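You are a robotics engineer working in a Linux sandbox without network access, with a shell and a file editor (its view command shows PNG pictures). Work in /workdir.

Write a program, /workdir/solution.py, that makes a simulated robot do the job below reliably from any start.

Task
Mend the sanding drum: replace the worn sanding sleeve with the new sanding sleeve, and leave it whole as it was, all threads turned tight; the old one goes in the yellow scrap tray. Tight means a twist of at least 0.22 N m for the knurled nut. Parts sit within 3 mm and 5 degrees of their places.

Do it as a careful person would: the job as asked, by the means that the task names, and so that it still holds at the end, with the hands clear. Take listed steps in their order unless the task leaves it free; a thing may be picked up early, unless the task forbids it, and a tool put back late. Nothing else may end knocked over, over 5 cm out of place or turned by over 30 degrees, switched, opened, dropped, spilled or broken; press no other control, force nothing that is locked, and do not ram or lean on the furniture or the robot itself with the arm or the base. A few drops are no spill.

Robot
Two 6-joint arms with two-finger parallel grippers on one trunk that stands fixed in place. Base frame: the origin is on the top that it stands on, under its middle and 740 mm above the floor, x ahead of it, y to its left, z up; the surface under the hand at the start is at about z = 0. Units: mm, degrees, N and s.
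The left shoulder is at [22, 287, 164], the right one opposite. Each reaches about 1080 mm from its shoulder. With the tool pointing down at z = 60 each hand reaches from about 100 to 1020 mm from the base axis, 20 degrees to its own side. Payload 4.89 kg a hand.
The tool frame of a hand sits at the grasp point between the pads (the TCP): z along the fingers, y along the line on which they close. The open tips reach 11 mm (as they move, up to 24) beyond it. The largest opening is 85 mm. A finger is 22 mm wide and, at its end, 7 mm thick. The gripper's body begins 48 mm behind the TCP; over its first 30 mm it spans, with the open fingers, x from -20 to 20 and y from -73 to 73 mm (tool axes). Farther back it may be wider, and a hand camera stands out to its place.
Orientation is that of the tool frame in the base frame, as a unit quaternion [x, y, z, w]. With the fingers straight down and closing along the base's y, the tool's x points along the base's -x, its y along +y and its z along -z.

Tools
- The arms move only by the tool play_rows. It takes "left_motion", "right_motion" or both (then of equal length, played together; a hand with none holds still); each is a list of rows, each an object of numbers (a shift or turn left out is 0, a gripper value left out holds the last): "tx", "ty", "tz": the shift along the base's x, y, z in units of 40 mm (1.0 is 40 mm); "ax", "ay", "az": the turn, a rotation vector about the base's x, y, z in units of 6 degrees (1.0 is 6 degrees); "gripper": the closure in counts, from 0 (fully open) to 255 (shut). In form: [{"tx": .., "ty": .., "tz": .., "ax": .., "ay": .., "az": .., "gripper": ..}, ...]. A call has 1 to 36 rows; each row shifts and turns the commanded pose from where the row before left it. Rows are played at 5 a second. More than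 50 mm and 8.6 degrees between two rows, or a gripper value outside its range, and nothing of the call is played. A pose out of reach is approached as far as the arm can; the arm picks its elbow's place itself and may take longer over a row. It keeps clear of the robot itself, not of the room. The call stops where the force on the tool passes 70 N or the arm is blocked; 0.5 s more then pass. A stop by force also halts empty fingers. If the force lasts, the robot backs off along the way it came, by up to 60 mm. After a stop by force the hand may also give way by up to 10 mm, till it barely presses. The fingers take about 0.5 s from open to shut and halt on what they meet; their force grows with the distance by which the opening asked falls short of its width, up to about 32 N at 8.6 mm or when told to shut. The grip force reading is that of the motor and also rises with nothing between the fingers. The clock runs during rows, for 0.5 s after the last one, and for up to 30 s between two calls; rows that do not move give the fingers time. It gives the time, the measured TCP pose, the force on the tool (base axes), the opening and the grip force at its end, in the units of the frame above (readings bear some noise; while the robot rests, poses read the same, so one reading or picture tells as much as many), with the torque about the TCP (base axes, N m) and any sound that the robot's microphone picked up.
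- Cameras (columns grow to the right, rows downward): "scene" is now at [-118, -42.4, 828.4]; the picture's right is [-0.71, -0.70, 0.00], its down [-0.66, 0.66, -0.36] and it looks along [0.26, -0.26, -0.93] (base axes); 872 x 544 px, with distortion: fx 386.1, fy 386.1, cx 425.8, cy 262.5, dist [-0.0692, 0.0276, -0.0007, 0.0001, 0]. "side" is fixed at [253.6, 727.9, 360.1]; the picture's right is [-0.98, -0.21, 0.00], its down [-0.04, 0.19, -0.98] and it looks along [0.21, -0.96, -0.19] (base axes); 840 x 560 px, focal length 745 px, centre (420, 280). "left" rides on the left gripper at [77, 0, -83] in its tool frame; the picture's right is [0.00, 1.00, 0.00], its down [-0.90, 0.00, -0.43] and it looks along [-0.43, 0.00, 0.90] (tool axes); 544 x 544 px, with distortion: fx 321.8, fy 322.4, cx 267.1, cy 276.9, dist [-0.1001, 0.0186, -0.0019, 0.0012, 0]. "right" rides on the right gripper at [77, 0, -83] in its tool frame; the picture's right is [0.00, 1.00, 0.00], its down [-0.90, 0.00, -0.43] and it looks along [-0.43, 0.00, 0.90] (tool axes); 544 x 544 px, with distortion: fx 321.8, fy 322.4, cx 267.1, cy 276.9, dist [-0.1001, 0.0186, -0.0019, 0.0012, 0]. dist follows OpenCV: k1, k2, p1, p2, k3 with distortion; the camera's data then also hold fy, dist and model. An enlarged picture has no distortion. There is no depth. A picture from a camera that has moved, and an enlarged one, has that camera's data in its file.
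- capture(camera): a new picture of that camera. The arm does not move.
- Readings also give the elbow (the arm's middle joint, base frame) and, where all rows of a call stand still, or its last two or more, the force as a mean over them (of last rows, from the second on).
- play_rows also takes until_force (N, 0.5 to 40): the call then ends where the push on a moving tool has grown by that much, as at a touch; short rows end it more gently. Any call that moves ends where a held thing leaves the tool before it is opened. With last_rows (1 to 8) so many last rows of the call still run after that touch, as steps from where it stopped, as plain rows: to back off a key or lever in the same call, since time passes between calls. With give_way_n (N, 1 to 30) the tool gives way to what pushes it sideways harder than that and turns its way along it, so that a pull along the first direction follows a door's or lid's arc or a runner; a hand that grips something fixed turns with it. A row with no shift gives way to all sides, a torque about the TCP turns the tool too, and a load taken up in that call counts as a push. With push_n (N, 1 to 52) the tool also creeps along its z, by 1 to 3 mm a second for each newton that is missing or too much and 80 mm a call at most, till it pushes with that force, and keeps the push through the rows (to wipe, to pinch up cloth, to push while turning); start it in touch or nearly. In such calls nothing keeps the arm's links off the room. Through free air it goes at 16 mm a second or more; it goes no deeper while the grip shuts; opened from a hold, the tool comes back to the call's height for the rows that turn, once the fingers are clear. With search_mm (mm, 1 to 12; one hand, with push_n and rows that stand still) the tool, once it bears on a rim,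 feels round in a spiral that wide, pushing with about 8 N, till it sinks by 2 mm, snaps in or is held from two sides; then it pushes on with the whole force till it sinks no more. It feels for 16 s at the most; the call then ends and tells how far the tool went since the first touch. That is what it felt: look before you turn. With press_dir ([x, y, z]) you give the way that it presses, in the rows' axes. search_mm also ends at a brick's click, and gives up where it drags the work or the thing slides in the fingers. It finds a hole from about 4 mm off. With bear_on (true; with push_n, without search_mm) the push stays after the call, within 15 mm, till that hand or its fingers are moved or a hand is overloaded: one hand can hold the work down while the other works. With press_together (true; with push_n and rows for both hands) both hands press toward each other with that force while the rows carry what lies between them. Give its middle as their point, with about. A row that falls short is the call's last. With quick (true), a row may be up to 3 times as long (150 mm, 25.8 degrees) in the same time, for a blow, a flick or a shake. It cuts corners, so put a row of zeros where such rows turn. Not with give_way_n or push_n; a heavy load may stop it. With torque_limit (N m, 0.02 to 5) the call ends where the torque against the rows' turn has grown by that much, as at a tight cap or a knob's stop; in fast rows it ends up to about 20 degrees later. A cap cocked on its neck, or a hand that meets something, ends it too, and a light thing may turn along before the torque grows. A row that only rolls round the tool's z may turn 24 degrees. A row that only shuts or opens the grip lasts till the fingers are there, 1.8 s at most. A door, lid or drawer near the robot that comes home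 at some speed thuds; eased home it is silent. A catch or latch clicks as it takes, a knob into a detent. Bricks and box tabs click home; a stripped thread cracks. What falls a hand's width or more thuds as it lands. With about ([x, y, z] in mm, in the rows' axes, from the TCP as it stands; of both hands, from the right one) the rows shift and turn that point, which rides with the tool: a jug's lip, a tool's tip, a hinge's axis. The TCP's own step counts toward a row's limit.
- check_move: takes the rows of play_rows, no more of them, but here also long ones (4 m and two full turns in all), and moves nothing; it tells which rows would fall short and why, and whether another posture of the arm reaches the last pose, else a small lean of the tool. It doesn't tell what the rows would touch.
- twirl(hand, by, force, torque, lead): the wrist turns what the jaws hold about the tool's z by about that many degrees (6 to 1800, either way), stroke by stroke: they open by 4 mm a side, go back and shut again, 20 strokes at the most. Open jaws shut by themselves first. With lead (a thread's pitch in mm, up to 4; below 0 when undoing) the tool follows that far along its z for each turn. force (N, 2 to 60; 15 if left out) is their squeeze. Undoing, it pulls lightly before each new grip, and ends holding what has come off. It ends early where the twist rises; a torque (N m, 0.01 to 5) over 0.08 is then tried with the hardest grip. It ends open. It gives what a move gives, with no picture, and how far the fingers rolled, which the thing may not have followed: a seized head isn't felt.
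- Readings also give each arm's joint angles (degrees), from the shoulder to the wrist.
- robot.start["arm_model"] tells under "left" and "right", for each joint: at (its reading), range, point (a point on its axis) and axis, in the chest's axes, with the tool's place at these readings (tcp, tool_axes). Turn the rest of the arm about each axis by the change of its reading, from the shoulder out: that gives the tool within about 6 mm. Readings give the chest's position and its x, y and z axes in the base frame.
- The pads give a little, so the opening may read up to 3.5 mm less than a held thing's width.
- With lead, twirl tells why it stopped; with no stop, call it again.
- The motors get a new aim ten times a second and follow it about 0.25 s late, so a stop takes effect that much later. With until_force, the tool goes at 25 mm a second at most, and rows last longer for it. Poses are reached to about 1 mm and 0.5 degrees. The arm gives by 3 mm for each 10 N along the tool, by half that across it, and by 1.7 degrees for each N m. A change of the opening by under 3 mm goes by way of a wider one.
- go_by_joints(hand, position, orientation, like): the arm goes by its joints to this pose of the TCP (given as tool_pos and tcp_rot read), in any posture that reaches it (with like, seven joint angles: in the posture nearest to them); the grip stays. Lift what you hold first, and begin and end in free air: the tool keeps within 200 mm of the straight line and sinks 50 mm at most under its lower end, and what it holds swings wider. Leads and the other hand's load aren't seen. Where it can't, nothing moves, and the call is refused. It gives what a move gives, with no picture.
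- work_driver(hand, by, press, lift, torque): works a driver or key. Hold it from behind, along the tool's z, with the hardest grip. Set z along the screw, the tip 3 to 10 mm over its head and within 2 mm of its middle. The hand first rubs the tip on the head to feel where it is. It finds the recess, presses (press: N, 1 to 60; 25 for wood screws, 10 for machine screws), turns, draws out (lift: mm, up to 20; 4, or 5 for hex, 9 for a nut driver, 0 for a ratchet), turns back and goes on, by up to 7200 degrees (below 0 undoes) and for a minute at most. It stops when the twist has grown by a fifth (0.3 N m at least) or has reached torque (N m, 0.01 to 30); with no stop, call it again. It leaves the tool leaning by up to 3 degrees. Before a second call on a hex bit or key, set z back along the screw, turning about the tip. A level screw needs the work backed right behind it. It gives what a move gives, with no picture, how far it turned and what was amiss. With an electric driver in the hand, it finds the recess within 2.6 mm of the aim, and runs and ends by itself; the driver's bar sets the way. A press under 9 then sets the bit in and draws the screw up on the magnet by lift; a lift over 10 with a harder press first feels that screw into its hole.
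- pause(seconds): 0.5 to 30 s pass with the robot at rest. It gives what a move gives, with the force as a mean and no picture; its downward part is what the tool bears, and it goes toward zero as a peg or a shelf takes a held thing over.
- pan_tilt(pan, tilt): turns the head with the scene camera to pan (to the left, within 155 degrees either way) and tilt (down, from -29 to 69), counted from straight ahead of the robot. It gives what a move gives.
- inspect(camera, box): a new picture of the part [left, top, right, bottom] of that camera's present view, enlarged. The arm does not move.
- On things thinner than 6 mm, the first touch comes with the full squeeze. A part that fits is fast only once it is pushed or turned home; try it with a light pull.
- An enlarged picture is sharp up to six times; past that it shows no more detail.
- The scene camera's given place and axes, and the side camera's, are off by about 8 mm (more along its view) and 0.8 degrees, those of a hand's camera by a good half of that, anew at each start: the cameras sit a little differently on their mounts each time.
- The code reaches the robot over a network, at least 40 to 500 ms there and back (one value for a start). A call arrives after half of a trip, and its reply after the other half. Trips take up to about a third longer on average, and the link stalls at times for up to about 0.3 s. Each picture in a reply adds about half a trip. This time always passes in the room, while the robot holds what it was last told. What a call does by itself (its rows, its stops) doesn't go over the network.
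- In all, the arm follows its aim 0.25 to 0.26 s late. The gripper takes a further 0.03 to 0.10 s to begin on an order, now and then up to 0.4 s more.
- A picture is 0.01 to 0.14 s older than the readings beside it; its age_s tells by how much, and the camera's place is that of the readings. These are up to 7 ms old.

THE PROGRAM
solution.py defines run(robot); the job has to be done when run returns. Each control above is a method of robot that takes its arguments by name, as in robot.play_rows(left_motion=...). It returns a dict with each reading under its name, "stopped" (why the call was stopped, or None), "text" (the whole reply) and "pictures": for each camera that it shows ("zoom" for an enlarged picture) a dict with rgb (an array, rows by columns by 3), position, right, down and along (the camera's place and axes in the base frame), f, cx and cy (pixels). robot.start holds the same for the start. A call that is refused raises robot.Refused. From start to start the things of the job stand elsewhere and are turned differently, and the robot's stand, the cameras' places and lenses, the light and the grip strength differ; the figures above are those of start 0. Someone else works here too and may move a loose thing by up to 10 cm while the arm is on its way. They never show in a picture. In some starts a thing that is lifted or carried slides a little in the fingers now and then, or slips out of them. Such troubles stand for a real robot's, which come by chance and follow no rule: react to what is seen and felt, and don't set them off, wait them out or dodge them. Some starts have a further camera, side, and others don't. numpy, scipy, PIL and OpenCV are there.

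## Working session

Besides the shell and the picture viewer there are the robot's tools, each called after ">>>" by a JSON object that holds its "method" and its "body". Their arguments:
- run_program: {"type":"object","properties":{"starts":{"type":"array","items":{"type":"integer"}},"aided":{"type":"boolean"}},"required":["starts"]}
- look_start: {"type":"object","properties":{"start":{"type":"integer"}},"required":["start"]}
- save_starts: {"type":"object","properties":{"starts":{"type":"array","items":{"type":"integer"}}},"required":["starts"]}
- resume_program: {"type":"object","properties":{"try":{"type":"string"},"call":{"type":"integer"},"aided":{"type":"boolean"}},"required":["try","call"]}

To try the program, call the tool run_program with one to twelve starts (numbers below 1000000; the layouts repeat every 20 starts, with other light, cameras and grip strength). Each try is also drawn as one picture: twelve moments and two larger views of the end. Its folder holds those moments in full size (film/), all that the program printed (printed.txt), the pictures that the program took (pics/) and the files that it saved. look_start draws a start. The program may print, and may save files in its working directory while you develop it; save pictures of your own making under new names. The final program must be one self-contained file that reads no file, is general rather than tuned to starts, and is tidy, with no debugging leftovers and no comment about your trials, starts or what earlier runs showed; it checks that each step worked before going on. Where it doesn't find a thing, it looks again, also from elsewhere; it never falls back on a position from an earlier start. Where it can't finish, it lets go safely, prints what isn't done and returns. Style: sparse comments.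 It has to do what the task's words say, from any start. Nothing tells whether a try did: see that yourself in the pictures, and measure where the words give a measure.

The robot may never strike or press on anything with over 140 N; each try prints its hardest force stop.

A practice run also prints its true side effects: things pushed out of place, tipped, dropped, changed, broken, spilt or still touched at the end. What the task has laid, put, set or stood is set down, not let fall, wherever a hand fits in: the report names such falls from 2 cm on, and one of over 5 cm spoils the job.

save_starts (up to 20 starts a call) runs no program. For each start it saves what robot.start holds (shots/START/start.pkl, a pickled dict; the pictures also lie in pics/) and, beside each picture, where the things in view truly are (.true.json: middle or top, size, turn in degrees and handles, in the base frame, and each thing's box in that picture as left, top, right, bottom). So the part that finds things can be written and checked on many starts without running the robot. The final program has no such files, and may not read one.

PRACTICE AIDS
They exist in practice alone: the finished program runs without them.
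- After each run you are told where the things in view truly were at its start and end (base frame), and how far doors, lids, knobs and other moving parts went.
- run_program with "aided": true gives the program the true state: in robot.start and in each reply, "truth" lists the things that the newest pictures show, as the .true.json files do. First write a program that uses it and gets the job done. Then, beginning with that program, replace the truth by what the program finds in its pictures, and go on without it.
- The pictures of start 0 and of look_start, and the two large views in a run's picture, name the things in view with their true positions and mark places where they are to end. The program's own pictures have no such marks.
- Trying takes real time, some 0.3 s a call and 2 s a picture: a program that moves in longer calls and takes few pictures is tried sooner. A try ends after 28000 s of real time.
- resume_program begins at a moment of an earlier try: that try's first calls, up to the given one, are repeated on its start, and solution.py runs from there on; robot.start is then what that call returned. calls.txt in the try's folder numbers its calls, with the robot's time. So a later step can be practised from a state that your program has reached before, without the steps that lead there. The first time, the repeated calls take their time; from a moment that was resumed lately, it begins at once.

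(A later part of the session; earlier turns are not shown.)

>>> {"method": "run_program", "body": {"starts": [117,101,124,125,126,127,130,131], "aided": true}}

```text
start 117: the program ran to its end; ended at 509 s after 247 calls; force stops 0; side effects: none; picture: runs/035_start117/film.png
truly, at the start (base frame, mm): new sanding sleeve middle [429.0, 120.0, 25.0], turned -93.0 degrees; pressure plate middle [350.0, 82.0, 97.0], turned -90.0 degrees; guide disc middle [350.0, 82.0, 107.0], turned -90.0 degrees; knurled nut middle [350.0, 82.0, 122.0], turned -90.0 degrees; worn sanding sleeve middle [350.0, 82.0, 67.0], turned -90.0 degrees; drum scrap top [285.0, -152.0, 4.0], turned 2.0 degrees; leaflet middle [598.0, 137.0, 133.0], turned -89.0 degrees; yellow scrap tray middle [285.0, -152.0, 15.0], turned 2.0 degrees
truly, at the end (base frame, mm): new sanding sleeve middle [350.0, 82.0, 67.0], turned -80.0 degrees; pressure plate middle [350.0, 82.0, 96.0], turned -120.0 degrees; guide disc middle [350.0, 82.0, 107.0], turned -83.0 degrees; knurled nut middle [350.0, 82.0, 122.0], turned -104.0 degrees; worn sanding sleeve middle [284.0, -152.0, 29.0], turned -180.0 degrees; leaflet middle [598.0, 137.0, 133.0], turned -89.0 degrees; yellow scrap tray middle [285.0, -152.0, 15.0], turned 2.0 degrees
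The new sleeve is on the drum, the nut is tight and the worn sleeve is in the tray.
t 509.4 calls 247

start 101: the program ran to its end; ended at 502 s after 247 calls; force stops 0; side effects: none; picture: runs/035_start101/film.png
truly, at the start (base frame, mm): new sanding sleeve middle [351.0, -24.0, 25.0], turned 33.0 degrees; pressure plate middle [350.0, 82.0, 97.0], turned -90.0 degrees; guide disc middle [350.0, 82.0, 107.0], turned -90.0 degrees; knurled nut middle [350.0, 82.0, 122.0], turned -90.0 degrees; worn sanding sleeve middle [350.0, 82.0, 67.0], turned -90.0 degrees; drum scrap top [370.0, -218.0, 4.0], turned -90.0 degrees; leaflet middle [570.0, 149.0, 133.0], turned -85.0 degrees; yellow scrap tray middle [370.0, -218.0, 15.0], turned -90.0 degrees
truly, at the end (base frame, mm): new sanding sleeve middle [350.0, 82.0, 67.0], turned -27.0 degrees; pressure plate middle [350.0, 82.0, 96.0], turned -75.0 degrees; guide disc middle [350.0, 82.0, 107.0], turned -90.0 degrees; knurled nut middle [350.0, 82.0, 122.0], turned -106.0 degrees; worn sanding sleeve middle [370.0, -219.0, 29.0], turned -90.0 degrees; drum scrap top [370.0, -218.0, 4.0], turned -90.0 degrees; leaflet middle [570.0, 149.0, 133.0], turned -85.0 degrees; yellow scrap tray middle [370.0, -218.0, 15.0], turned -90.0 degrees
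The new sleeve is on the drum, the nut is tight and the worn sleeve is in the tray.
t 501.6 calls 247

start 124: the program ran to its end; ended at 547 s after 251 calls; force stops 0; side effects: none; picture: runs/035_start124/film.png
truly, at the start (base frame, mm): new sanding sleeve middle [241.0, -184.0, 25.0], turned 172.0 degrees; pressure plate middle [350.0, -18.0, 97.0], turned -90.0 degrees; guide disc middle [350.0, -18.0, 107.0], turned -90.0 degrees; knurled nut middle [350.0, -18.0, 122.0], turned -90.0 degrees; worn sanding sleeve middle [350.0, -18.0, 67.0], turned -90.0 degrees; drum scrap top [370.0, -318.0, 4.0], turned -90.0 degrees; leaflet middle [578.0, 49.0, 133.0], turned -88.0 degrees; yellow scrap tray middle [370.0, -318.0, 15.0], turned -90.0 degrees
truly, at the end (base frame, mm): rubber drum middle [350.0, -18.0, 67.0], turned -90.0 degrees; new sanding sleeve middle [349.0, -19.0, 67.0], turned 171.0 degrees; pressure plate middle [350.0, -18.0, 96.0], turned -90.0 degrees; guide disc middle [350.0, -18.0, 107.0], turned -90.0 degrees; knurled nut middle [350.0, -18.0, 122.0], turned -141.0 degrees; worn sanding sleeve middle [369.0, -320.0, 29.0], turned -89.0 degrees; leaflet middle [578.0, 49.0, 133.0], turned -88.0 degrees; yellow scrap tray middle [370.0, -318.0, 15.0], turned -90.0 degrees
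The new sleeve is on the drum, the nut is tight and the worn sleeve is in the tray.
t 547.0 calls 251

start 125: the program ran to its end; ended at 505 s after 240 calls; force stops 0; side effects: none; picture: runs/035_start125/film.png
truly, at the start (base frame, mm): new sanding sleeve middle [357.0, -66.0, 25.0], turned 127.0 degrees; pressure plate middle [300.0, 82.0, 97.0], turned -90.0 degrees; guide disc middle [300.0, 82.0, 107.0], turned -90.0 degrees; knurled nut middle [300.0, 82.0, 122.0], turned -90.0 degrees; worn sanding sleeve middle [300.0, 82.0, 67.0], turned -90.0 degrees; drum scrap top [320.0, -218.0, 4.0], turned -90.0 degrees; leaflet middle [561.0, 157.0, 133.0], turned -89.0 degrees
truly, at the end (base frame, mm): new sanding sleeve middle [300.0, 82.0, 67.0], turned 127.0 degrees; pressure plate middle [300.0, 82.0, 96.0], turned -60.0 degrees; guide disc middle [300.0, 82.0, 107.0], turned -82.0 degrees; knurled nut middle [300.0, 82.0, 122.0], turned -105.0 degrees; worn sanding sleeve middle [320.0, -219.0, 29.0], turned -90.0 degrees; drum scrap top [320.0, -218.0, 4.0], turned -90.0 degrees; leaflet middle [561.0, 157.0, 133.0], turned -89.0 degrees; yellow scrap tray middle [320.0, -218.0, 15.0], turned -90.0 degrees
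The new sleeve is on the drum, the nut is tight and the worn sleeve is in the tray.
t 505.3 calls 240

start 126: the program ran to its end; ended at 521 s after 256 calls; force stops 0; side effects: none; picture: runs/035_start126/film.png
truly, at the start (base frame, mm): new sanding sleeve middle [306.0, -83.0, 25.0], turned -76.0 degrees; pressure plate middle [300.0, 82.0, 97.0], turned -90.0 degrees; guide disc middle [300.0, 82.0, 107.0], turned -90.0 degrees; knurled nut middle [300.0, 82.0, 122.0], turned -90.0 degrees; worn sanding sleeve middle [300.0, 82.0, 67.0], turned -90.0 degrees; drum scrap top [320.0, -218.0, 4.0], turned -90.0 degrees; leaflet middle [492.0, 118.0, 133.0], turned -90.0 degrees
truly, at the end (base frame, mm): new sanding sleeve middle [300.0, 82.0, 67.0], turned -29.0 degrees; pressure plate middle [300.0, 82.0, 96.0], turned -90.0 degrees; guide disc middle [300.0, 82.0, 107.0], turned -91.0 degrees; knurled nut middle [300.0, 82.0, 122.0], turned -105.0 degrees; worn sanding sleeve middle [320.0, -219.0, 29.0], turned -90.0 degrees; drum scrap top [320.0, -218.0, 4.0], turned -90.0 degrees; leaflet middle [492.0, 118.0, 133.0], turned -90.0 degrees; yellow scrap tray middle [320.0, -218.0, 15.0], turned -90.0 degrees
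#162 t=325.0 TROUBLE put_on the guide disc is not between the fingers
The new sleeve is on the drum, the nut is tight and the worn sleeve is in the tray.
t 520.4 calls 256

start 127: the program ran to its end; ended at 557 s after 283 calls; force stops 0; side effects: none; picture: runs/035_start127/film.png
truly, at the start (base frame, mm): new sanding sleeve middle [191.0, -25.0, 25.0], turned -59.0 degrees; pressure plate middle [300.0, 82.0, 97.0], turned -90.0 degrees; guide disc middle [300.0, 82.0, 107.0], turned -90.0 degrees; knurled nut middle [300.0, 82.0, 122.0], turned -90.0 degrees; worn sanding sleeve middle [300.0, 82.0, 67.0], turned -90.0 degrees; drum scrap top [332.0, -117.0, 4.0], turned 111.0 degrees; leaflet middle [551.0, 97.0, 133.0], turned -89.0 degrees; yellow scrap tray middle [332.0, -117.0, 15.0], turned 111.0 degrees
truly, at the end (base frame, mm): new sanding sleeve middle [299.0, 82.0, 67.0], turned -88.0 degrees; pressure plate middle [300.0, 82.0, 96.0], turned -97.0 degrees; guide disc middle [300.0, 82.0, 107.0], turned -83.0 degrees; knurled nut middle [300.0, 82.0, 122.0], turned -105.0 degrees; worn sanding sleeve middle [336.0, -118.0, 29.0], turned -81.0 degrees; drum scrap top [332.0, -117.0, 4.0], turned 111.0 degrees; leaflet middle [551.0, 97.0, 133.0], turned -89.0 degrees; yellow scrap tray middle [332.0, -117.0, 15.0], turned 111.0 degrees
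#203 t=385.1 TROUBLE screw_on the knurled nut has slid in the fingers
The new sleeve is on the drum, the nut is tight and the worn sleeve is in the tray.
t 557.1 calls 283

start 130: the program ran to its end; ended at 559 s after 243 calls; force stops 0; side effects: none; picture: runs/035_start130/film.png
truly, at the start (base frame, mm): new sanding sleeve middle [290.0, -48.0, 25.0], turned 66.0 degrees; pressure plate middle [300.0, 82.0, 97.0], turned -90.0 degrees; guide disc middle [300.0, 82.0, 107.0], turned -90.0 degrees; knurled nut middle [300.0, 82.0, 122.0], turned -90.0 degrees; worn sanding sleeve middle [300.0, 82.0, 67.0], turned -90.0 degrees; drum scrap top [320.0, -218.0, 4.0], turned -90.0 degrees; leaflet middle [503.0, 177.0, 133.0], turned -89.0 degrees; yellow scrap tray middle [320.0, -218.0, 15.0], turned -90.0 degrees
truly, at the end (base frame, mm): new sanding sleeve middle [300.0, 82.0, 67.0], turned 64.0 degrees; pressure plate middle [300.0, 82.0, 96.0], turned -90.0 degrees; guide disc middle [300.0, 82.0, 107.0], turned -90.0 degrees; knurled nut middle [300.0, 82.0, 122.0], turned -175.0 degrees; worn sanding sleeve middle [321.0, -219.0, 29.0], turned -90.0 degrees; drum scrap top [320.0, -218.0, 4.0], turned -90.0 degrees; leaflet middle [503.0, 177.0, 133.0], turned -89.0 degrees; yellow scrap tray middle [320.0, -218.0, 15.0], turned -90.0 degrees
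The new sleeve is on the drum, the nut is tight and the worn sleeve is in the tray.
t 558.6 calls 243

start 131: the program ran to its end; ended at 598 s after 258 calls; force stops 0; side effects: none; picture: runs/035_start131/film.png
truly, at the start (base frame, mm): new sanding sleeve middle [185.0, 50.0, 25.0], turned -125.0 degrees; pressure plate middle [300.0, 82.0, 97.0], turned -90.0 degrees; guide disc middle [300.0, 82.0, 107.0], turned -90.0 degrees; knurled nut middle [300.0, 82.0, 122.0], turned -90.0 degrees; worn sanding sleeve middle [300.0, 82.0, 67.0], turned -90.0 degrees; drum scrap top [320.0, -218.0, 4.0], turned -90.0 degrees; leaflet middle [541.0, 114.0, 133.0], turned -96.0 degrees; yellow scrap tray middle [320.0, -218.0, 15.0], turned -90.0 degrees
truly, at the end (base frame, mm): new sanding sleeve middle [300.0, 82.0, 67.0], turned -124.0 degrees; pressure plate middle [300.0, 82.0, 96.0], turned -120.0 degrees; guide disc middle [300.0, 82.0, 107.0], turned -60.0 degrees; knurled nut middle [300.0, 82.0, 122.0], turned -105.0 degrees; worn sanding sleeve middle [320.0, -219.0, 29.0], turned -90.0 degrees; drum scrap top [320.0, -218.0, 4.0], turned -90.0 degrees; leaflet middle [541.0, 114.0, 133.0], turned -96.0 degrees; yellow scrap tray middle [320.0, -218.0, 15.0], turned -90.0 degrees
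#128 t=299.7 TROUBLE put_on the new sleeve is not between the fingers
The new sleeve is on the drum, the nut is tight and the worn sleeve is in the tray.
t 597.3 calls 258
```

```bash
cd /workdir && grep -h TORQUE runs/035_*/log.txt; ls runs | tail -20; wc -l src/*.py; cat build.py
```

```text
TORQUE [-96.00 [0.22 True -1.51 -99.00] [0.30 True 0.13 -102.00] [0.40 True -3.07 -106.00]]
TORQUE [-102.00 [0.22 True -0.82 -104.00] [0.30 True -0.68 -104.00] [0.40 True -0.68 -104.00]]
TORQUE [-141.00 [0.22 True -5.40 -141.00] [0.30 True -5.65 -141.00] [0.40 True -6.35 -141.00]]
TORQUE [-104.00 [0.22 True -0.34 -105.00] [0.30 True 0.13 -105.00] [0.40 True -1.04 -105.00]]
TORQUE [-103.00 [0.22 True 0.02 -103.00] [0.30 True -0.09 -104.00] [0.40 True -0.57 -105.00]]
TORQUE [-101.00 [0.22 True 0.02 -103.00] [0.30 True -0.09 -104.00] [0.40 True -0.82 -105.00]]
TORQUE [-176.00 [0.22 True -9.96 -175.00] [0.30 True -9.38 -175.00] [0.40 True -10.19 -175.00]]
TORQUE [-101.00 [0.22 True 0.13 -102.00] [0.30 True -0.34 -103.00] [0.40 True -0.34 -105.00]]
034_start100
034_start101
034_start103
034_start108
034_start109
034_start112
034_start114
034_start115
034_start116
034_start117
034_start118
034_start119
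035_start101
035_start117
035_start124
035_start125
035_start126
035_start127
035_start130
035_start131
   82 src/dev.py
  137 src/hand.py
   53 src/head.py
  603 src/job.py
  103 src/pose.py
  170 src/scene.py
  115 src/vis.py
 1263 total
import sys,re
parts=['head','vis','pose','scene','hand','job']
src='\n\n\n'.join(open(f'/workdir/src/{p}.py').read().strip('\n') for p in parts)+'\n'
mode=sys.argv[1] if len(sys.argv)>1 else 'dev'
if mode=='final':
    src=''.join(l for l in src.splitlines(True) if not l.rstrip().endswith('# dev'))
else:
    for extra in sys.argv[2:]:
        src+='\n\n'+open(extra).read()
    src+='\n\n'+open('/workdir/src/dev.py').read()
compile(src,'solution.py','exec')
open('/workdir/solution.py','w').write(src)
print(mode,len(src.splitlines()),'lines')
```

```bash
cd /workdir && cat src/dev.py; python3 build.py final; cat solution.py
```

```text
import pickle as _pickle, traceback as _tb, sys as _sys
_LOG = []
_STATE = dict(calls=0, pics=[], truth=None, t=0)


def _fmt(x):
    if isinstance(x, (float, np.floating)):
        return f"{x:.2f}"
    if isinstance(x, np.ndarray):
        return _fmt(x.tolist())
    if isinstance(x, (list, tuple)):
        return "[" + " ".join(_fmt(v) for v in x) + "]"
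    return str(x)


def note(*a):
    line = " ".join(_fmt(x) for x in a)
    with open("log.txt", "a") as f:
        f.write(line + "\n")
    if a[0] == "STEP":
        _STATE["step"] = a[1]
    if a[0] == "TROUBLE":
        print(f"#{_STATE['calls']} t={_STATE['t']}", line)


def keep(job, pic):
    n = len(_STATE["pics"])
    _STATE["job"] = job
    _STATE["pics"].append(dict(pic={k: v for k, v in pic.items() if k != "rgb"}, mount=job.mount.copy(), tcp=job.hand.pos, yaw=job.hand.yaw,
                               held=job.held and job.held.name, held_at=job.held_at, truth=_STATE["truth"], call=_STATE["calls"], grey=job.grey, width=job.hand.width,
                               where=[f.name for f in _tb.extract_stack()[-5:-2]]))
    _pickle.dump(_STATE["pics"], open("views.pkl", "wb"))
    names = ("knurled nut", "guide disc", "pressure plate", "worn sanding sleeve", "new sanding sleeve", "rubber drum", "yellow scrap tray")
    note(f"PIC {n}", *[f"{t['name'].split()[0]}={t['centre']}/{t['yaw']}/{t['tilt']}".replace(".0", "").replace(" ", "") for t in _STATE["truth"] or [] if t["name"] in names])


class _Proxy:
    def __init__(self, robot):
        self._r, self.start, self.Refused = robot, robot.start, robot.Refused

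    def __getattr__(self, name):
        def call(**k):
            r = getattr(self._r, name)(**k)
            _STATE["calls"] += 1
            if name in ("capture", "inspect"):
                _STATE["truth"] = r.get("truth")
            elif "left_tool_pos" in r:
                _STATE["t"] = r["t"]
                e = np.round((Rot.from_quat(r["left_tcp_rot"]) * DOWN.inv()).as_euler("xyz", degrees=True), 1)
                f = lambda v: " ".join(map(str, v))
                skip = ("left_", "right_", "chest", "t:", "head", "right joints", "left joints", "stopped")
                extra = [l for l in r["text"].split("\n") if not l.startswith(skip)]
                opts = {a: (len(b) if "motion" in a else b) for a, b in k.items()}
                note(f"  #{_STATE['calls']} {name[:5]} {f(f'{a[:7]}={b}' for a, b in opts.items())} t={r['t']} p={f(r['left_tool_pos'])} e={f(e)} F={f(r['left_wrist_force'])} Mz={r['left_moment'][2]} w={r['left_grip_width']} ff={r['left_finger_force']}", (r["stopped"] or "")[:230], extra or "")
            return r
        return call


def _torque_test(job):
    R, robot = job.hand, job.robot
    R.go([*job.axis, 190], width=52); R.go([*job.axis, 141]); R.settle([*job.axis, 140])
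    yaw = lambda: [t for t in robot.capture(camera="left")["truth"] if t["name"] == "knurled nut"][0]["yaw"]
    out = [yaw()]
    for limit in (0.22, 0.3, 0.4):
        R.play([row(width=46)] + R.rows_rolling(30) + [row(), row(width=0), row()])
        stopped = R.play([row(turn=(0, 0, -3))] * 10, torque_limit=limit)
        R.sync()
        out.append((limit, bool(stopped), R.yaw - 30, yaw()))
    note("TORQUE", out)
    R.grip(55); R.go([*job.axis, 300])


_run = run


def run(robot):
    try:
        _run(_Proxy(robot))
        if "truth" in robot.start and _STATE.get("job") and _STATE["job"].places.get(NUT, [0, 0, 0])[2] == NUT.seat and _STATE.get("step") == "take the hand away":
            _torque_test(_STATE["job"])
    finally:
        print("t", _STATE["t"], "calls", _STATE["calls"])
final 1161 lines
"""Replace the worn sleeve of the sanding drum, with the left hand and its camera."""
from collections import namedtuple
from copy import copy
from functools import cache
from itertools import groupby, product

import cv2
import numpy as np
from scipy.optimize import least_squares
from scipy.spatial.transform import Rotation as Rot

DOWN = Rot.from_quat([0, 1, 0, 0])

# seat: height of the underside on the drum; hold: height of the TCP over the underside;
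# rings: round edges seen from above, as (radius, depth below the top, weight)
Part = namedtuple("Part", "name radius height seat hold rings")
SLEEVE_RINGS = ((26.9, 0, 1.0), (25.0, 0, 1.0))
NUT = Part("knurled nut", 17.0, 18.0, 113.0, 27.0, ((16.7, 0, 1.0), (5.5, 0, 0.7)))
DISC = Part("guide disc", 27.0, 12.0, 101.0, 22.5, ((26.55, 0, 1.0), (5.1, 0, 0.4)))
PLATE = Part("pressure plate", 26.5, 9.0, 92.0, 21.8, ((26.0, 0, 1.0), (5.0, 0, 0.4)))
WORN = Part("worn sleeve", 27.5, 49.0, 42.0, 48.0, SLEEVE_RINGS)
NEW = Part("new sleeve", 27.5, 49.0, 42.0, 48.0, SLEEVE_RINGS)
SLEEVES = (WORN, NEW)
COLLAR_RADIUS, COLLAR_HEIGHT = 9.5, 6.0

STACK_RINGS = NUT.rings + ((26.55, 18, 1.0),)
STACK_TOP = NUT.seat + NUT.height
SPINDLE_TOP = 129.0
THREAD_START = 122.0
RUBBER_TOP = 92.0
BASE_TOP = 8.0
TRAY_FLOOR = 4.0
LEAFLET_LEAN = np.radians(22)

PITCH = 1.5
STROKE = 330.0
STROKE_LEAD = PITCH * STROKE / 360
TORQUES = (0.4, 0.4, 0.3, 0.3)
SLEEVE_SQUEEZE = 9.0
HOVER = 60.0
CLEAR = 172.0
TRIES, TRIES_ALIKE = 12, 4
LEAST_SCORE = 0.25
TILTS = range(-25, 61, 5)
LEFT_BASE, RIGHT_BASE = (60, 420), (60, -420)
LEAST_REACH = 290.0
# x, y, z and yaw of the hand
LOOKOUTS = ((310, -60, 400, 0), (330, 130, 400, 0), (310, -220, 380, 0), (420, 0, 420, 0), (220, -30, 400, 0),
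            (255, 195, 400, 125), (400, 320, 400, 30), (260, -160, 380, -150), (400, 540, 400, 60))


class Trouble(Exception):
    """A step did not work."""


class View:
    """One picture, with the camera's mounting error taken out."""

    def __init__(self, pic, mount=np.zeros(6)):
        self.pic = pic
        self.rgb = np.ascontiguousarray(pic["rgb"], np.float32)
        axes = np.array([pic["right"], pic["down"], pic["along"]], float).T
        self.origin = np.array(pic["position"], float) + axes @ mount[:3]
        self.axes = axes @ Rot.from_rotvec(np.radians(mount[3:])).as_matrix()
        self.focal = np.array([pic["f"], pic.get("fy", pic["f"])], float)
        self.middle = np.array([pic["cx"], pic["cy"]], float)
        self.dist = np.array(pic.get("dist", np.zeros(5)), float)

    def project(self, points):
        c = (np.asarray(points, float) - self.origin) @ self.axes
        depth = np.maximum(c[..., 2], 1e-3)
        x, y = c[..., 0] / depth, c[..., 1] / depth
        r2 = np.minimum(x * x + y * y, 2.0)
        k1, k2, p1, p2, k3 = self.dist
        gain = 1 + r2 * (k1 + r2 * (k2 + r2 * k3))
        u = x * gain + 2 * p1 * x * y + p2 * (r2 + 2 * x * x)
        v = y * gain + 2 * p2 * x * y + p1 * (r2 + 2 * y * y)
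        return np.stack([u, v], -1) * self.focal + self.middle

    def on_plane(self, pixels, z):
        """Where the rays through these pixels meet the level plane z."""
        k = np.array([[self.focal[0], 0, self.middle[0]], [0, self.focal[1], self.middle[1]], [0, 0, 1]])
        flat = cv2.undistortPoints(np.asarray(pixels, float).reshape(-1, 1, 2), k, self.dist)[:, 0]
        rays = np.c_[flat, np.ones(len(flat))] @ self.axes.T
        return self.origin[:2] + rays[:, :2] * ((z - self.origin[2]) / rays[:, 2:])

    def sample(self, points):
        uv = self.project(points).astype(np.float32)
        uv = np.clip(uv, -10, 10000).reshape((-1, 1, 2) if uv.ndim == 2 else uv.shape)
        height, width = self.rgb.shape[:2]
        seen = (uv[..., 0] > 1) & (uv[..., 0] < width - 2) & (uv[..., 1] > 1) & (uv[..., 1] < height - 2)
        colour = cv2.remap(self.rgb, uv, None, cv2.INTER_LINEAR, borderMode=cv2.BORDER_REPLICATE)
        return colour.reshape(*points.shape[:-1], 3), seen.reshape(points.shape[:-1])

    def pixel_size(self, point):
        return float((np.asarray(point) - self.origin) @ self.axes[:, 2] / self.focal[0])


def level_grid(centre, z, half, step):
    ticks = np.arange(-int(half / step), int(half / step) + 1) * step
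    x, y = np.meshgrid(centre[0] + ticks, centre[1] + ticks, indexing="ij")
    return np.stack([x, y, np.full_like(x, z)], -1)


def circle(centre, z, radius, count=72):
    a = np.linspace(0, 2 * np.pi, count, endpoint=False)
    return np.c_[centre[0] + radius * np.cos(a), centre[1] + radius * np.sin(a), np.full(count, z)]


def edge_field(colour):
    """At each edge, the square of its unit normal as a complex number (rows + i columns); elsewhere near 0."""
    colour = cv2.GaussianBlur(np.log(colour + 25), (0, 0), 0.9)
    slope = cv2.Sobel(colour, cv2.CV_32F, 0, 1, scale=1 / 8) + 1j * cv2.Sobel(colour, cv2.CV_32F, 1, 0, scale=1 / 8)
    power = (np.abs(slope) ** 2).mean(2)
    return (slope ** 2).mean(2) / (power + 0.012 ** 2) * np.sqrt(power / (cv2.dilate(power, np.ones((5, 5))) + 1e-9))


def ring_scores(view, rings, z, centre, reach, step):
    """For each place near the centre: how well edges there follow the rings (radius, depth below z, weight)."""
    total = 0
    for radius, depth, weight in rings:
        margin = int(radius / step) + 4
        grid = level_grid(centre, z - depth, (int(reach / step) + margin + 0.5) * step, step)
        colour, seen = view.sample(grid)
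        field = edge_field(colour) * seen
        x, y = np.mgrid[-margin:margin + 1, -margin:margin + 1]
        band = np.exp(-0.5 * ((np.hypot(x, y) - radius / step) / 0.7) ** 2)
        angle = 2 * np.arctan2(y, x)
        score = cv2.filter2D(field.real.copy(), -1, band * np.cos(angle) / band.sum())
        score += cv2.filter2D(field.imag.copy(), -1, band * np.sin(angle) / band.sum())
        total = total + weight * score[margin:-margin, margin:-margin]
    return total / sum(ring[2] for ring in rings), grid[margin:-margin, margin:-margin, :2]


def ring_peaks(view, rings, z, centre, reach, step=None, count=1):
    step = step or max(view.pixel_size([*centre, z]), 0.25, reach / 200)
    score, grid = ring_scores(view, rings, z, centre, reach, step)
    peaks = np.argwhere((score == cv2.dilate(score, np.ones((9, 9))))[1:-1, 1:-1]) + 1
    found = []
    for i, j in sorted(peaks, key=lambda p: -score[p[0], p[1]])[:count]:
        lines = (score[i - 1:i + 2, j], score[i, j - 1:j + 2])
        shift = [0.5 * (c - a) / max(2 * b - a - c, 1e-9) for a, b, c in lines]
        found.append((grid[i, j] + step * np.array(shift), float(score[i, j])))
    return found


def ring_height(view, rings, xy, heights):
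    """The height at which the rings fit best at this place, and their score there."""
    scores = [ring_scores(view, rings, z, xy, 0.9, 0.4)[0].max() for z in heights]
    return float(heights[np.argmax(scores)]), float(max(scores))


def fit_mount(views, axis):
    """The camera's mounting error and the spindle's place that suit all views of the drum, and whether they agree."""
    mount, level = np.zeros(6), STACK_TOP - 6
    for reach in (28, 14, 6, 3):
        marks = []
        for pic in (view.pic for view in views):
            view = View(pic, mount)
            for xy, _ in ring_peaks(view, STACK_RINGS, STACK_TOP, axis, reach):
                marks.append((pic, view.project([*xy, level])))

        def misses(x):
            off = [View(pic, x[:6]).on_plane(pixel, level)[0] - x[6:] for pic, pixel in marks]
            return np.r_[np.ravel(off) / 0.15, x[:3] / 3, x[3:6] / 0.4]

        fit = least_squares(misses, np.r_[mount, axis], loss="soft_l1", f_scale=4)
        mount, axis = fit.x[:6], fit.x[6:]
    return mount, axis, len(marks) == len(views) and np.abs(fit.fun[:-6]).max() < 10


def resting_height(part, ups):
    """The height of a part's middle over what bears it, for each way that its top points."""
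    return part.radius * np.hypot(ups[..., 0], ups[..., 1]) + part.height / 2 * np.abs(ups[..., 2])


def outline(part, along, off):
    """Rims and sides as (radius, angles, heights, shown), seen from so far along and off the part's axis."""
    (outer, _, _), (bore, _, _) = part.rings
    top, full = part.height / 2, np.radians(np.arange(-174, 180, 12))[None]
    low = COLLAR_HEIGHT - top if part is NUT else -top
    lines = [(bore, full[:, ::2], top, along > top), (bore, full[:, ::2], -top, along < -top)]
    cylinders = [(outer, low, top, True)]
    if part is NUT:
        cylinders.append((COLLAR_RADIUS, -top, low, along < low))
    for radius, start, end, shown in cylinders:
        graze = np.arccos(np.minimum(radius / off, 1))
        near_side, heights = np.abs(full) < graze, np.linspace(start + 2, end - 2, int((end - start) / 9) + 2)
        lines += [(radius, full, start, shown & (near_side | (along < start))),
                  (radius, full, end, shown & (near_side | (along > end))),
                  (radius, graze, heights, shown & (graze > 0)), (radius, -graze, heights, shown & (graze > 0))]
    return lines


def outline_scores(view, field, part, middles, ups):
    """For each pose, how well the picture's edges follow the part's outline."""
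    sight = view.origin - middles
    along = (sight * ups).sum(1, keepdims=True)
    across = sight - along * ups
    off = np.linalg.norm(across, axis=1, keepdims=True)
    frames = np.stack([across / off, np.cross(ups, across / off), ups], 1)
    ways, fits = [], []
    for radius, angles, heights, shown in outline(part, along, off):
        local = np.stack(np.broadcast_arrays(radius * np.cos(angles), radius * np.sin(angles), heights), -1)
        pixels = view.project(middles[:, None] + local @ frames)
        steps = np.gradient(pixels[..., 1] + 1j * pixels[..., 0], axis=1) + 1e-9
        u, v = np.clip(np.round(pixels), 0, np.array(field.shape[::-1]) - 1).astype(int).transpose(2, 0, 1)
        ways.append(steps ** 2 / np.abs(steps) * shown)
        fits.append(-(field[v, u] * steps.conj() / steps).real)
    ways, fits = np.hstack(ways), np.hstack(fits)
    length = np.abs(ways).sum(1)
    mean = (fits * np.abs(ways)).sum(1) / length
    # One long straight edge suits a good share of any outline, and must not count.
    return mean - 0.7 * np.abs(((fits - mean[:, None]) * ways).sum(1)) / length


def fit_poses(views, part, spots, step, count):
    """The best poses (score, middle, way of the top) of a part that rests any way up near one of these spots."""
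    if not len(spots):
        return []
    fields = [np.pad(edge_field(view.rgb)[1:-1, 1:-1], 1) for view in views]
    random = np.random.default_rng(0)

    @cache
    def softened(index, sigma):
        return cv2.GaussianBlur(np.dstack([fields[index].real, fields[index].imag]), (0, 0), sigma) @ [1, 1j]

    def scores(feet, ups, blur):
        ups = np.broadcast_to(ups, feet.shape)
        middles, total = feet + resting_height(part, ups)[:, None] * [0, 0, 1], 0
        for index, view in enumerate(views):
            sigma = round(np.clip(blur / view.pixel_size(middles.mean(0)), 0.6, 4), 1)
            total += outline_scores(view, softened(index, sigma), part, middles, ups)
        return total / len(views)

    def refine(foot, up):
        feet, ups = foot[None], up[None]
        for spread in np.geomspace(1, 0.12, 9):
            pick = random.integers(len(ups), size=300)
< truncated lines 323-935 >
...f.places[part][:2], 0]
        if part in SLEEVES:
            yield from (np.r_[self.axis, RUBBER_TOP - depth] for depth in (19, 6))
        for first in self.lookouts(self.places[part]):
            spots = level_grid(self.hand.aim, 0, 220, 5).reshape(-1, 3)
            self.hand.go(self.hand.aim - [0, np.copysign(80, self.hand.aim[1]), 0])
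            views = [first, self.look()]
            spots = spots[views[0].sample(spots)[1] & views[1].sample(spots)[1] & self.unclaimed(part, spots)]
            poses = fit_poses(views, part, spots, 5, 4)
            yield from (middle * [1, 1, 0] for score, middle, _ in poses[:2] if score > 0.38)

    def find_pose(self, part):
        """The middle of a part that lies any way up, and the way its top points."""
        for guess in self.guesses(part):
            spots = level_grid(guess, guess[2], 24, 3).reshape(-1, 3)
            spots, views = spots[self.unclaimed(part, spots)], []
            for yaw in (0, 90, -110):
                self.travel([*off_base(np.clip(guess[:2], (200, -290), (460, 560))), CLEAR + guess[2] / 2], yaw, 85)
                views.append(self.look())
            clear = [view for view in views if self.in_sight(view, guess + [0, 0, part.height])]
            for score, middle, up in fit_poses(clear if len(clear) > 1 else views, part, spots, 3, 1):
                if score > 0.42 and self.unclaimed(part, middle):
                    return middle, way_up(views, part, middle, up)
        raise Trouble(f"the {part.name} is nowhere to be seen")

    def righting_grips(self, part, middle, up):
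        """Ways to grip the part, the best first: TCP, yaw, tilt, width, the turn to give it, the next grip's tilt."""
        ways = []
        for top, yaw, tilt in product([up] if part is NUT else [up, -up], yaws_at(middle, 5), TILTS):
            x, y, z = about_z(-yaw).apply(top)
            by_ends = abs(y) > 0.99
            if abs(y) > 0.15 and not by_ends or z < -0.4 and part is not NUT:
                continue
            tcp = middle + attitude(yaw, tilt).apply([0, 0, part.radius if by_ends else 12])
            tips = 21 * np.cos(np.radians(tilt)) + 11 * abs(np.sin(np.radians(tilt)))
            tcp[2] = max(tcp[2], self.floor_at(middle) + tips + 2)
            room = self.room(part, tcp, yaw, tilt)
            # A part that is nearly upright drops onto its face; one that is upside down goes onto its side first.
            most = 70 if z > -0.4 else 85
            lean = 0 if by_ends else (np.degrees(np.arctan2(x, z)) - tilt + 180) % 360 - 180 + tilt
            turn = -np.clip(lean, -most, most)
            merit = min(room, 12) - abs(tilt) / 8 - 20 * abs(y * np.hypot(x, z))
            if by_ends or not TILTS[0] <= tilt + turn <= TILTS[-1]:
                merit, turn = merit - 16, 0
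            still_due = np.clip(lean + turn, -most, most)
            regrip = np.clip(0, TILTS[0] + still_due, TILTS[-1] + still_due)
            if room > -8:
                span = part.height if by_ends else 2 * part.radius
                ways.append((merit - (abs(tilt + turn) + abs(regrip)) / 16, tcp, yaw, tilt, span, turn, regrip))
        return [way[1:] for way in sorted(ways, key=lambda way: -way[0])]

    def stand_up(self, part, middle, up):
        hand = self.hand
        if self.tray.gap(middle) < part.radius + 40:
            self.locate_tray()
        ways = [way for way in self.righting_grips(part, middle, up)
                if all((attitude(*way[1:3]) * tried.inv()).magnitude() > 0.4 for tried in self.blocked)]
        way = next((way for way in ways[:60] if self.in_reach(*way[:3])), None)
        if way is None:
            self.blocked = []
            raise Trouble(f"the fingers cannot get at the {part.name}")
        tcp, yaw, tilt, span, turn, regrip = way
        self.travel(tcp + [0, 0, HOVER], yaw, 2 * part.radius + 18, tilt)
        if hand.feel(tcp[2], 6) and hand.pos[2] > tcp[2] + 6:
            self.blocked.append(attitude(yaw, tilt))
            raise Trouble(f"the fingers met something beside the {part.name}")
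        self.blocked = []
        righting = attitude(yaw, turn) * about_z(-yaw)
        underside = righting.apply(middle - hand.pos)[2] - resting_height(part, righting.apply(up))
        self.close_on(part, hand.pos[2] + underside, span)
        self.set_down(*self.free_spot(part, {tilt + turn, regrip}), tilt + turn)

    def rescue(self, part):
        """The part may lean, lie on its side or be hemmed in: see that it stands free, and return its place."""
        self.travel([*self.axis, part.seat + part.height + HOVER + 20], 0, 85)
        # The bare rubber drum has one of a sleeve's two rings.
        place = self.spot_on_drum(self.look(), part, 0.45 if part in SLEEVES else LEAST_SCORE)
        if place is not None:
            self.places[part] = place
            return place
        for _ in range(8):
            middle, up = self.find_pose(part)
            place = self.places[part] = np.r_[middle[:2], self.floor_at(middle)]
            flat = up[2] > 0.99 and middle[2] < place[2] + part.height / 2 + 3
            if flat and self.best_yaw(part, place, 5) is not None:
                return place
            self.taken.append(post(place[:2], 5, 0))
            self.stand_up(part, middle, up)
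        raise Trouble(f"the {part.name} does not stay upright")

    # The nut

    def unscrew(self):
        """Turn the gripped nut stroke by stroke until it lifts."""
        hand = self.hand
        low, high = hand.roll_range()
        for _ in range(10):
            hand.play([row(width=46)] + hand.rows_rolling(low) + rows_shutting(self.span))
            if not self.holding():
                raise Trouble("the fingers missed the nut")
            turned = hand.aim + [0, 0, STROKE_LEAD]
            stroke = hand.rows_rolling(high, STROKE_LEAD) + hand.rows_to(turned + [0, 0, 3.5])
            if hand.play(stroke + [row()]):
                raise Trouble("the nut is stuck")
            if hand.aim[2] - hand.pos[2] < 1.5 and not hand.feel(turned[2] + 12, 8):
                return
            hand.play(hand.rows_to(turned))
        raise Trouble("the nut does not come loose")

    def start_thread(self):
        hand = self.hand
        for _ in range(3):
            low, high = hand.roll_range()
            hand.play([row(width=46)] + hand.rows_rolling(high) + rows_shutting(self.span))
            hand.play(hand.rows_rolling(low, -STROKE_LEAD), push_n=5)
            level = hand.pos[2]
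            hand.play(hand.rows_to([*self.axis, level + 3]) + [row()])
            caught = hand.pos[2] < level + 1.5
            hand.play(hand.rows_to([*self.axis, level]))
            if caught:
                return
        raise Trouble("the nut's thread does not catch")

    def run_down(self):
        """Light strokes that end short of the seat, or where the nut begins to bear."""
        hand = self.hand
        low, high = hand.roll_range()
        lowest = NUT.seat + NUT.hold
        light_grip = rows_shutting(self.span)[:2] + [row(width=29.7), row()]
        for _ in range(int((hand.pos[2] + self.held_at[2] - NUT.seat) / STROKE_LEAD)):
            hand.play([row(width=44)] + hand.rows_rolling(high) + light_grip)
            if hand.play(hand.rows_rolling(low, -min(STROKE_LEAD, hand.aim[2] - lowest)), torque_limit=0.15):
                break

    # The steps

    def park_right_arm(self):
        """A wall on the right leaves that arm's elbow too little room, so it waits overhead."""
        right, left = Hand(self.robot, "right"), self.hand
        left.play_free(left.rows_to([*left.aim[:2], 400]) + left.rows_to([400, 160, 400]))
        right.go([430, -287, 520])
        right.tilt = -75
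        right.play_free(right.rows_to([490, -287, 920]) + right.rows_to([380, 20, 930], swing=40 - right.yaw))

    def survey(self):
        for view in self.lookouts():
            self.grey = np.median(view.rgb[:300].reshape(-1, 3), 0)
            self.tray = self.tray or find_tray(view, self.grey)
            self.leaflet = self.leaflet or find_leaflet(view)
            if self.leaflet and self.axis is None:
                self.axis = find_drum(view, self.grey, self.leaflet)
            if self.tray and self.axis is not None:
                break
        else:
            raise Trouble("the drum, the tray or the leaflet is not to be seen")
        sleeve = self.spot_on_bench(view, NEW, self.hand.aim, 280)
        self.places[NEW] = self.search(NEW, None, ()) if sleeve is None else sleeve

    def measure_drum(self):
        views = []
        for offset, yaw in (((0, 0, 160), 0), ((10, 45, 54), 0), ((10, -45, 54), 0), ((0, 0, 54), -120),
                            ((0, 0, 54), 0), ((0, 0, 54), 100), ((0, 0, 15), 100)):
            self.travel(np.r_[self.axis, STACK_TOP] + offset, yaw, 85)
            views.append(self.look())
        mount, self.axis, agreed = fit_mount(views, self.axis)
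        if not agreed:
            raise Trouble("the views of the drum do not agree")
        self.mount = mount
        self.base = find_base(View(views[0].pic, mount), self.grey, self.axis)
        for part in (WORN, PLATE, DISC, NUT):
            self.places[part] = np.r_[self.axis, part.seat]

    def take_off(self, part):
        if on_drum(self.locate(part)):
            self.grasp(part)
            if part is NUT:
                self.unscrew()
            self.lift_off_drum()
            self.set_down(*self.free_spot(part))
        self.locate(part)

    def scrap(self, sleeve):
        self.locate(sleeve)
        self.grasp(sleeve)
        if on_drum(self.places[sleeve]):
            self.hand.feel(sleeve.seat + 58 - self.held_at[2], 12)
            if not self.rubber_stayed():
                self.sleeve_squeeze *= 0.75
                raise Trouble("the rubber drum comes along with the sleeve")
            self.lift_off_drum()
        self.locate_tray()
        spot = np.r_[self.tray.centre, TRAY_FLOOR]
        yaw = self.best_yaw(sleeve, spot, 1)
        if yaw is None:
            raise Trouble("the scrap tray is out of reach")
        self.set_down(spot, yaw)
        self.locate(sleeve)
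        self.locate_tray()
        if self.tray.gap(self.places[sleeve] - [0, 0, 50]) > -sleeve.radius + 6:
            raise Trouble("the worn sleeve is not in the tray")

    def rubber_stayed(self):
        """Whether the dark rubber drum shows under the lifted sleeve."""
        view = self.look()
        wall = np.vstack([circle(self.axis, z, 25) for z in (50, 58, 66)])
        toward = (view.origin[:2] - self.axis) / distance(view.origin, self.axis)
        _, _, val = hue_sat_val(view.sample(wall[(wall[:, :2] - self.axis) @ toward > 21])[0], self.grey)
        return np.mean(val < 0.6) > 0.7

    def slide_on(self):
        """Lower the held part over the spindle, feeling for the hole where it bears on a rim."""
        hand, part = self.hand, self.held
        mouth = RUBBER_TOP if part in SLEEVES else SPINDLE_TOP
        rest = (THREAD_START if part is NUT else part.seat) - self.held_at[2]
        above = np.r_[self.axis, mouth + 4] - self.held_at
        hand.go(above)
        hand.settle(above)
        for _ in range(3):
            hand.feel(rest - 4, 4)
            if hand.pos[2] < rest + 2:
                return
            felt = hand.play([row(), row()], push_n=7, search_mm=4) or ""
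            # A nut that has slid in the fingers is on the spindle while the hand is still high.
            if hand.pos[2] < rest + 4 or part is NUT and "held from two sides" in felt:
                return
        raise Trouble(f"the {part.name} does not go on")

    def seated(self, part):
        place = self.locate(part)
        return on_drum(place) and place[2] < (THREAD_START + 4 if part is NUT else part.seat + 1)

    def put_on(self, part):
        if not self.seated(part):
            self.grasp(part)
            if on_drum(self.places[part]):
                self.lift_off_drum()
            self.travel(np.r_[self.axis, SPINDLE_TOP + 15] - self.held_at, 0)
            self.check_hold()
            self.slide_on()
            self.release()
            if not self.seated(part):
                raise Trouble(f"the {part.name} is not on its seat")

    def screw_on(self, nut):
        self.put_on(nut)
        if self.places[nut][2] > nut.seat:
            self.grasp(nut)
            self.start_thread()
            self.run_down()
            self.release()
            if self.locate(nut)[2] != nut.seat:
                raise Trouble("the nut has not run down its thread")

    def tighten(self):
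        hand = self.hand
        grasp = self.locate(NUT) + [0, 0, NUT.hold]
        hand.grip(48)
        hand.feel(grasp[2] + 1, 6)
        hand.settle(grasp)
        for torque in TORQUES:
            if "rose to the torque" in hand.twirl(by=720, force=15, torque=torque, lead=PITCH):
                break
        else:
            raise Trouble("the nut does not get tight")
        hand.go([*self.axis, STACK_TOP + HOVER])
        if self.locate(NUT)[2] != NUT.seat:
            raise Trouble("the nut binds above its seat")

    def stand_clear(self):
        self.hand.go([*self.hand.aim[:2], 330])

    def persist(self, step, *parts):
        troubles, fell = [], False
        while True:
            try:
                if troubles:
                    self.let_go()
                if parts and (fell or len(troubles) > 1):
                    self.rescue(*parts)
                return step(*parts)
            except (Trouble, self.robot.Refused) as trouble:
                troubles.append(str(trouble))
                fell = self.held and not self.holding()
                if len(troubles) == TRIES or not fell and troubles.count(str(trouble)) == TRIES_ALIKE:
                    raise


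def run(robot):
    job = Job(robot)
    steps = [("move the right arm aside", job.park_right_arm),
             ("find the parts", job.survey),
             ("measure the drum", job.measure_drum),
             *((f"take off the {part.name}", job.take_off, part) for part in (NUT, DISC, PLATE)),
             ("put the worn sleeve in the tray", job.scrap, WORN),
             *((f"put on the {part.name}", job.put_on, part) for part in (NEW, PLATE, DISC)),
             ("screw on the nut", job.screw_on, NUT),
             ("tighten the nut", job.tighten),
             ("take the hand away", job.stand_clear)]
    for done, (_, step, *args) in enumerate(steps):
        try:
            job.persist(step, *args)
        except Exception as trouble:
            try:
                job.let_go()
                job.stand_clear()
            except (Trouble, robot.Refused) as further:
                print(f"The hand could not be taken away: {further}.")
            print(f"Stopped: {trouble}. Not done: {', '.join(name for name, *_ in steps[done:])}.")
            return
    print("The new sleeve is on the drum, the nut is tight and the worn sleeve is in the tray.")
```

```bash
cd /workdir && for d in runs/035_*; do echo $d; grep -h "twirl" $d/log.txt | cut -c1-520; done; tail -22 runs/035_start101/log.txt | cut -c1-330
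```

```text
runs/035_start101
  #228 twirl hand=left by=720 force=15 torque=0.4 lead=1.5 t=475.7 p=349.8 82.0 140.8 e=0.0 0.0 -20.8 F=0.4 1.0 -0.3 Mz=0.01 w=49.9 ff=0.0 the twist at the wrist rose to the torque asked for [fingers rolled: 11.0 strokes: 2]
runs/035_start117
  #226 twirl hand=left by=720 force=15 torque=0.4 lead=1.5 t=483.1 p=350.0 81.9 138.6 e=-0.1 -0.3 4.0 F=-0.6 -0.4 0.3 Mz=0.02 w=50.9 ff=0.0 the twist at the wrist rose to the torque asked for [fingers rolled: 208.0 strokes: 4]
runs/035_start124
  #231 twirl hand=left by=720 force=15 torque=0.4 lead=1.5 t=516.1 p=349.9 -17.7 138.6 e=0.0 0.3 -36.1 F=-0.3 -1.4 0.7 Mz=0.01 w=49.8 ff=0.0 the twist at the wrist rose to the torque asked for [fingers rolled: 194.0 strokes: 4]
runs/035_start125
  #219 twirl hand=left by=720 force=15 torque=0.4 lead=1.5 t=476.3 p=300.6 81.5 140.1 e=0.0 -0.1 -30.0 F=0.6 0.2 -0.2 Mz=-0.01 w=51.1 ff=0.2 the twist at the wrist rose to the torque asked for [fingers rolled: 21.0 strokes: 2]
runs/035_start126
  #235 twirl hand=left by=720 force=15 torque=0.4 lead=1.5 t=491.4 p=299.5 82.3 140.8 e=0.0 0.0 -27.0 F=0.6 0.5 -0.1 Mz=0.03 w=51.1 ff=0.1 the twist at the wrist rose to the torque asked for [fingers rolled: 21.0 strokes: 2]
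runs/035_start127
  #264 twirl hand=left by=720 force=15 torque=0.4 lead=1.5 t=530.8 p=300.1 82.0 140.8 e=-0.1 0.2 -25.3 F=-0.3 0.4 0.3 Mz=0.02 w=51.3 ff=0.0 the twist at the wrist rose to the torque asked for [fingers rolled: 15.0 strokes: 2]
runs/035_start130
  #224 twirl hand=left by=720 force=15 torque=0.4 lead=1.5 t=525.5 p=300.1 81.9 140.0 e=0.0 0.0 -10.2 F=1.0 0.3 -0.7 Mz=-0.01 w=50.1 ff=0.1 the twist at the wrist rose to the torque asked for [fingers rolled: 1.0 strokes: 2]
runs/035_start131
  #239 twirl hand=left by=720 force=15 torque=0.4 lead=1.5 t=565.8 p=299.6 82.2 140.3 e=0.0 -0.1 -25.3 F=0.0 -0.1 0.4 Mz=0.0 w=50.5 ff=0.0 the twist at the wrist rose to the torque asked for [fingers rolled: 11.0 strokes: 2]
  #226 play_ left_mo=14 until_f=6 t=462.2 p=349.4 81.6 141.9 e=-0.1 -0.0 -0.1 F=0.3 -0.9 1.1 Mz=-0.01 w=48.4 ff=0.1  
  #227 play_ left_mo=2 t=463.5 p=349.6 82.1 140.5 e=-0.1 -0.0 -0.1 F=-0.6 0.8 0.4 Mz=0.03 w=48.4 ff=0.0  
  #228 twirl hand=left by=720 force=15 torque=0.4 lead=1.5 t=475.7 p=349.8 82.0 140.8 e=0.0 0.0 -20.8 F=0.4 1.0 -0.3 Mz=0.01 w=49.9 ff=0.0 the twist at the wrist rose to the torque asked for [fingers rolled: 11.0 strokes: 2]
  #229 play_ left_mo=4 t=477.1 p=348.6 82.7 190.5 e=0.0 0.0 -20.7 F=0.6 0.6 0.4 Mz=0.0 w=49.9 ff=0.1  
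  #230 play_ left_mo=7 t=479.4 p=349.0 82.2 190.2 e=0.0 0.0 0.2 F=-1.0 -0.4 0.2 Mz=0.0 w=85.2 ff=0.0  
PIC 49 new=[350,82,67]/-27/0 pressure=[350,82,96]/-75/0 guide=[350,82,107]/-90/0 knurled=[350,82,122]/-96/0 worn=[370,-219,29]/-90/0 yellow=[370,-218,15]/-90/0
drum? knurled nut over seat 1.00 0.67
   hsv 40.85 0.63 1.12
STEP take the hand away
  #232 play_ left_mo=6 t=481.9 p=350.9 82.8 328.6 e=0.0 0.0 0.2 F=0.1 -0.3 -0.4 Mz=0.02 w=85.2 ff=0.1  
  #233 play_ left_mo=6 t=483.8 p=351.4 81.8 189.1 e=0.0 0.0 0.2 F=-0.8 0.2 -0.9 Mz=0.0 w=52.1 ff=0.0  
  #234 play_ left_mo=4 t=485.2 p=350.3 81.1 140.3 e=0.0 0.0 0.2 F=0.9 0.1 1.1 Mz=-0.01 w=52.1 ff=0.0  
  #235 play_ left_mo=2 t=486.3 p=349.4 82.5 140.5 e=0.0 0.0 0.2 F=0.2 -0.1 -0.6 Mz=-0.01 w=52.1 ff=0.1  
  #237 play_ left_mo=6 t=489.0 p=349.6 82.1 140.8 e=-0.2 0.1 30.5 F=3.1 -5.7 0.9 Mz=0.22 w=33.6 ff=43.1  
  #238 play_ left_mo=10 torque_=0.22 t=490.1 p=349.7 82.1 140.7 e=-0.2 0.2 28.5 F=-1.4 -0.5 0.1 Mz=-0.09 w=33.6 ff=43.4 stopped in row 3 (left hand): the torque grew by the amount asked; the commanded pose is now the measured one 
  #240 play_ left_mo=5 t=493.4 p=349.7 82.1 140.7 e=-0.2 0.3 30.6 F=2.3 -1.5 -0.3 Mz=0.04 w=33.6 ff=43.5  
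  #241 play_ left_mo=10 torque_=0.3 t=494.4 p=349.8 82.1 140.7 e=-0.2 0.3 30.1 F=-0.1 -0.5 1.2 Mz=0.06 w=33.0 ff=42.5 stopped in row 2 (left hand): the torque grew by the amount asked; the commanded pose is now the measured one 
  #243 play_ left_mo=5 t=497.2 p=349.8 82.1 140.8 e=-0.2 0.3 30.0 F=-0.4 -1.5 -0.4 Mz=0.17 w=33.0 ff=43.2  
  #244 play_ left_mo=10 torque_=0.4 t=498.4 p=349.9 82.2 140.8 e=-0.1 0.4 26.9 F=-0.1 0.9 0.6 Mz=-0.07 w=33.0 ff=42.9 stopped in row 3 (left hand): the torque grew by the amount asked; the commanded pose is now the measured one 
TORQUE [-96.00 [0.22 True -1.51 -99.00] [0.30 True 0.13 -102.00] [0.40 True -3.07 -106.00]]
  #246 play_ left_mo=1 t=499.7 p=349.9 82.1 140.7 e=-0.1 0.4 27.1 F=0.5 -0.1 -0.5 Mz=-0.02 w=55.1 ff=0.1  
  #247 play_ left_mo=6 t=501.6 p=350.5 81.6 298.6 e=-0.1 -0.2 27.1 F=0.1 0.8 0.0 Mz=-0.02 w=55.1 ff=0.0  
```

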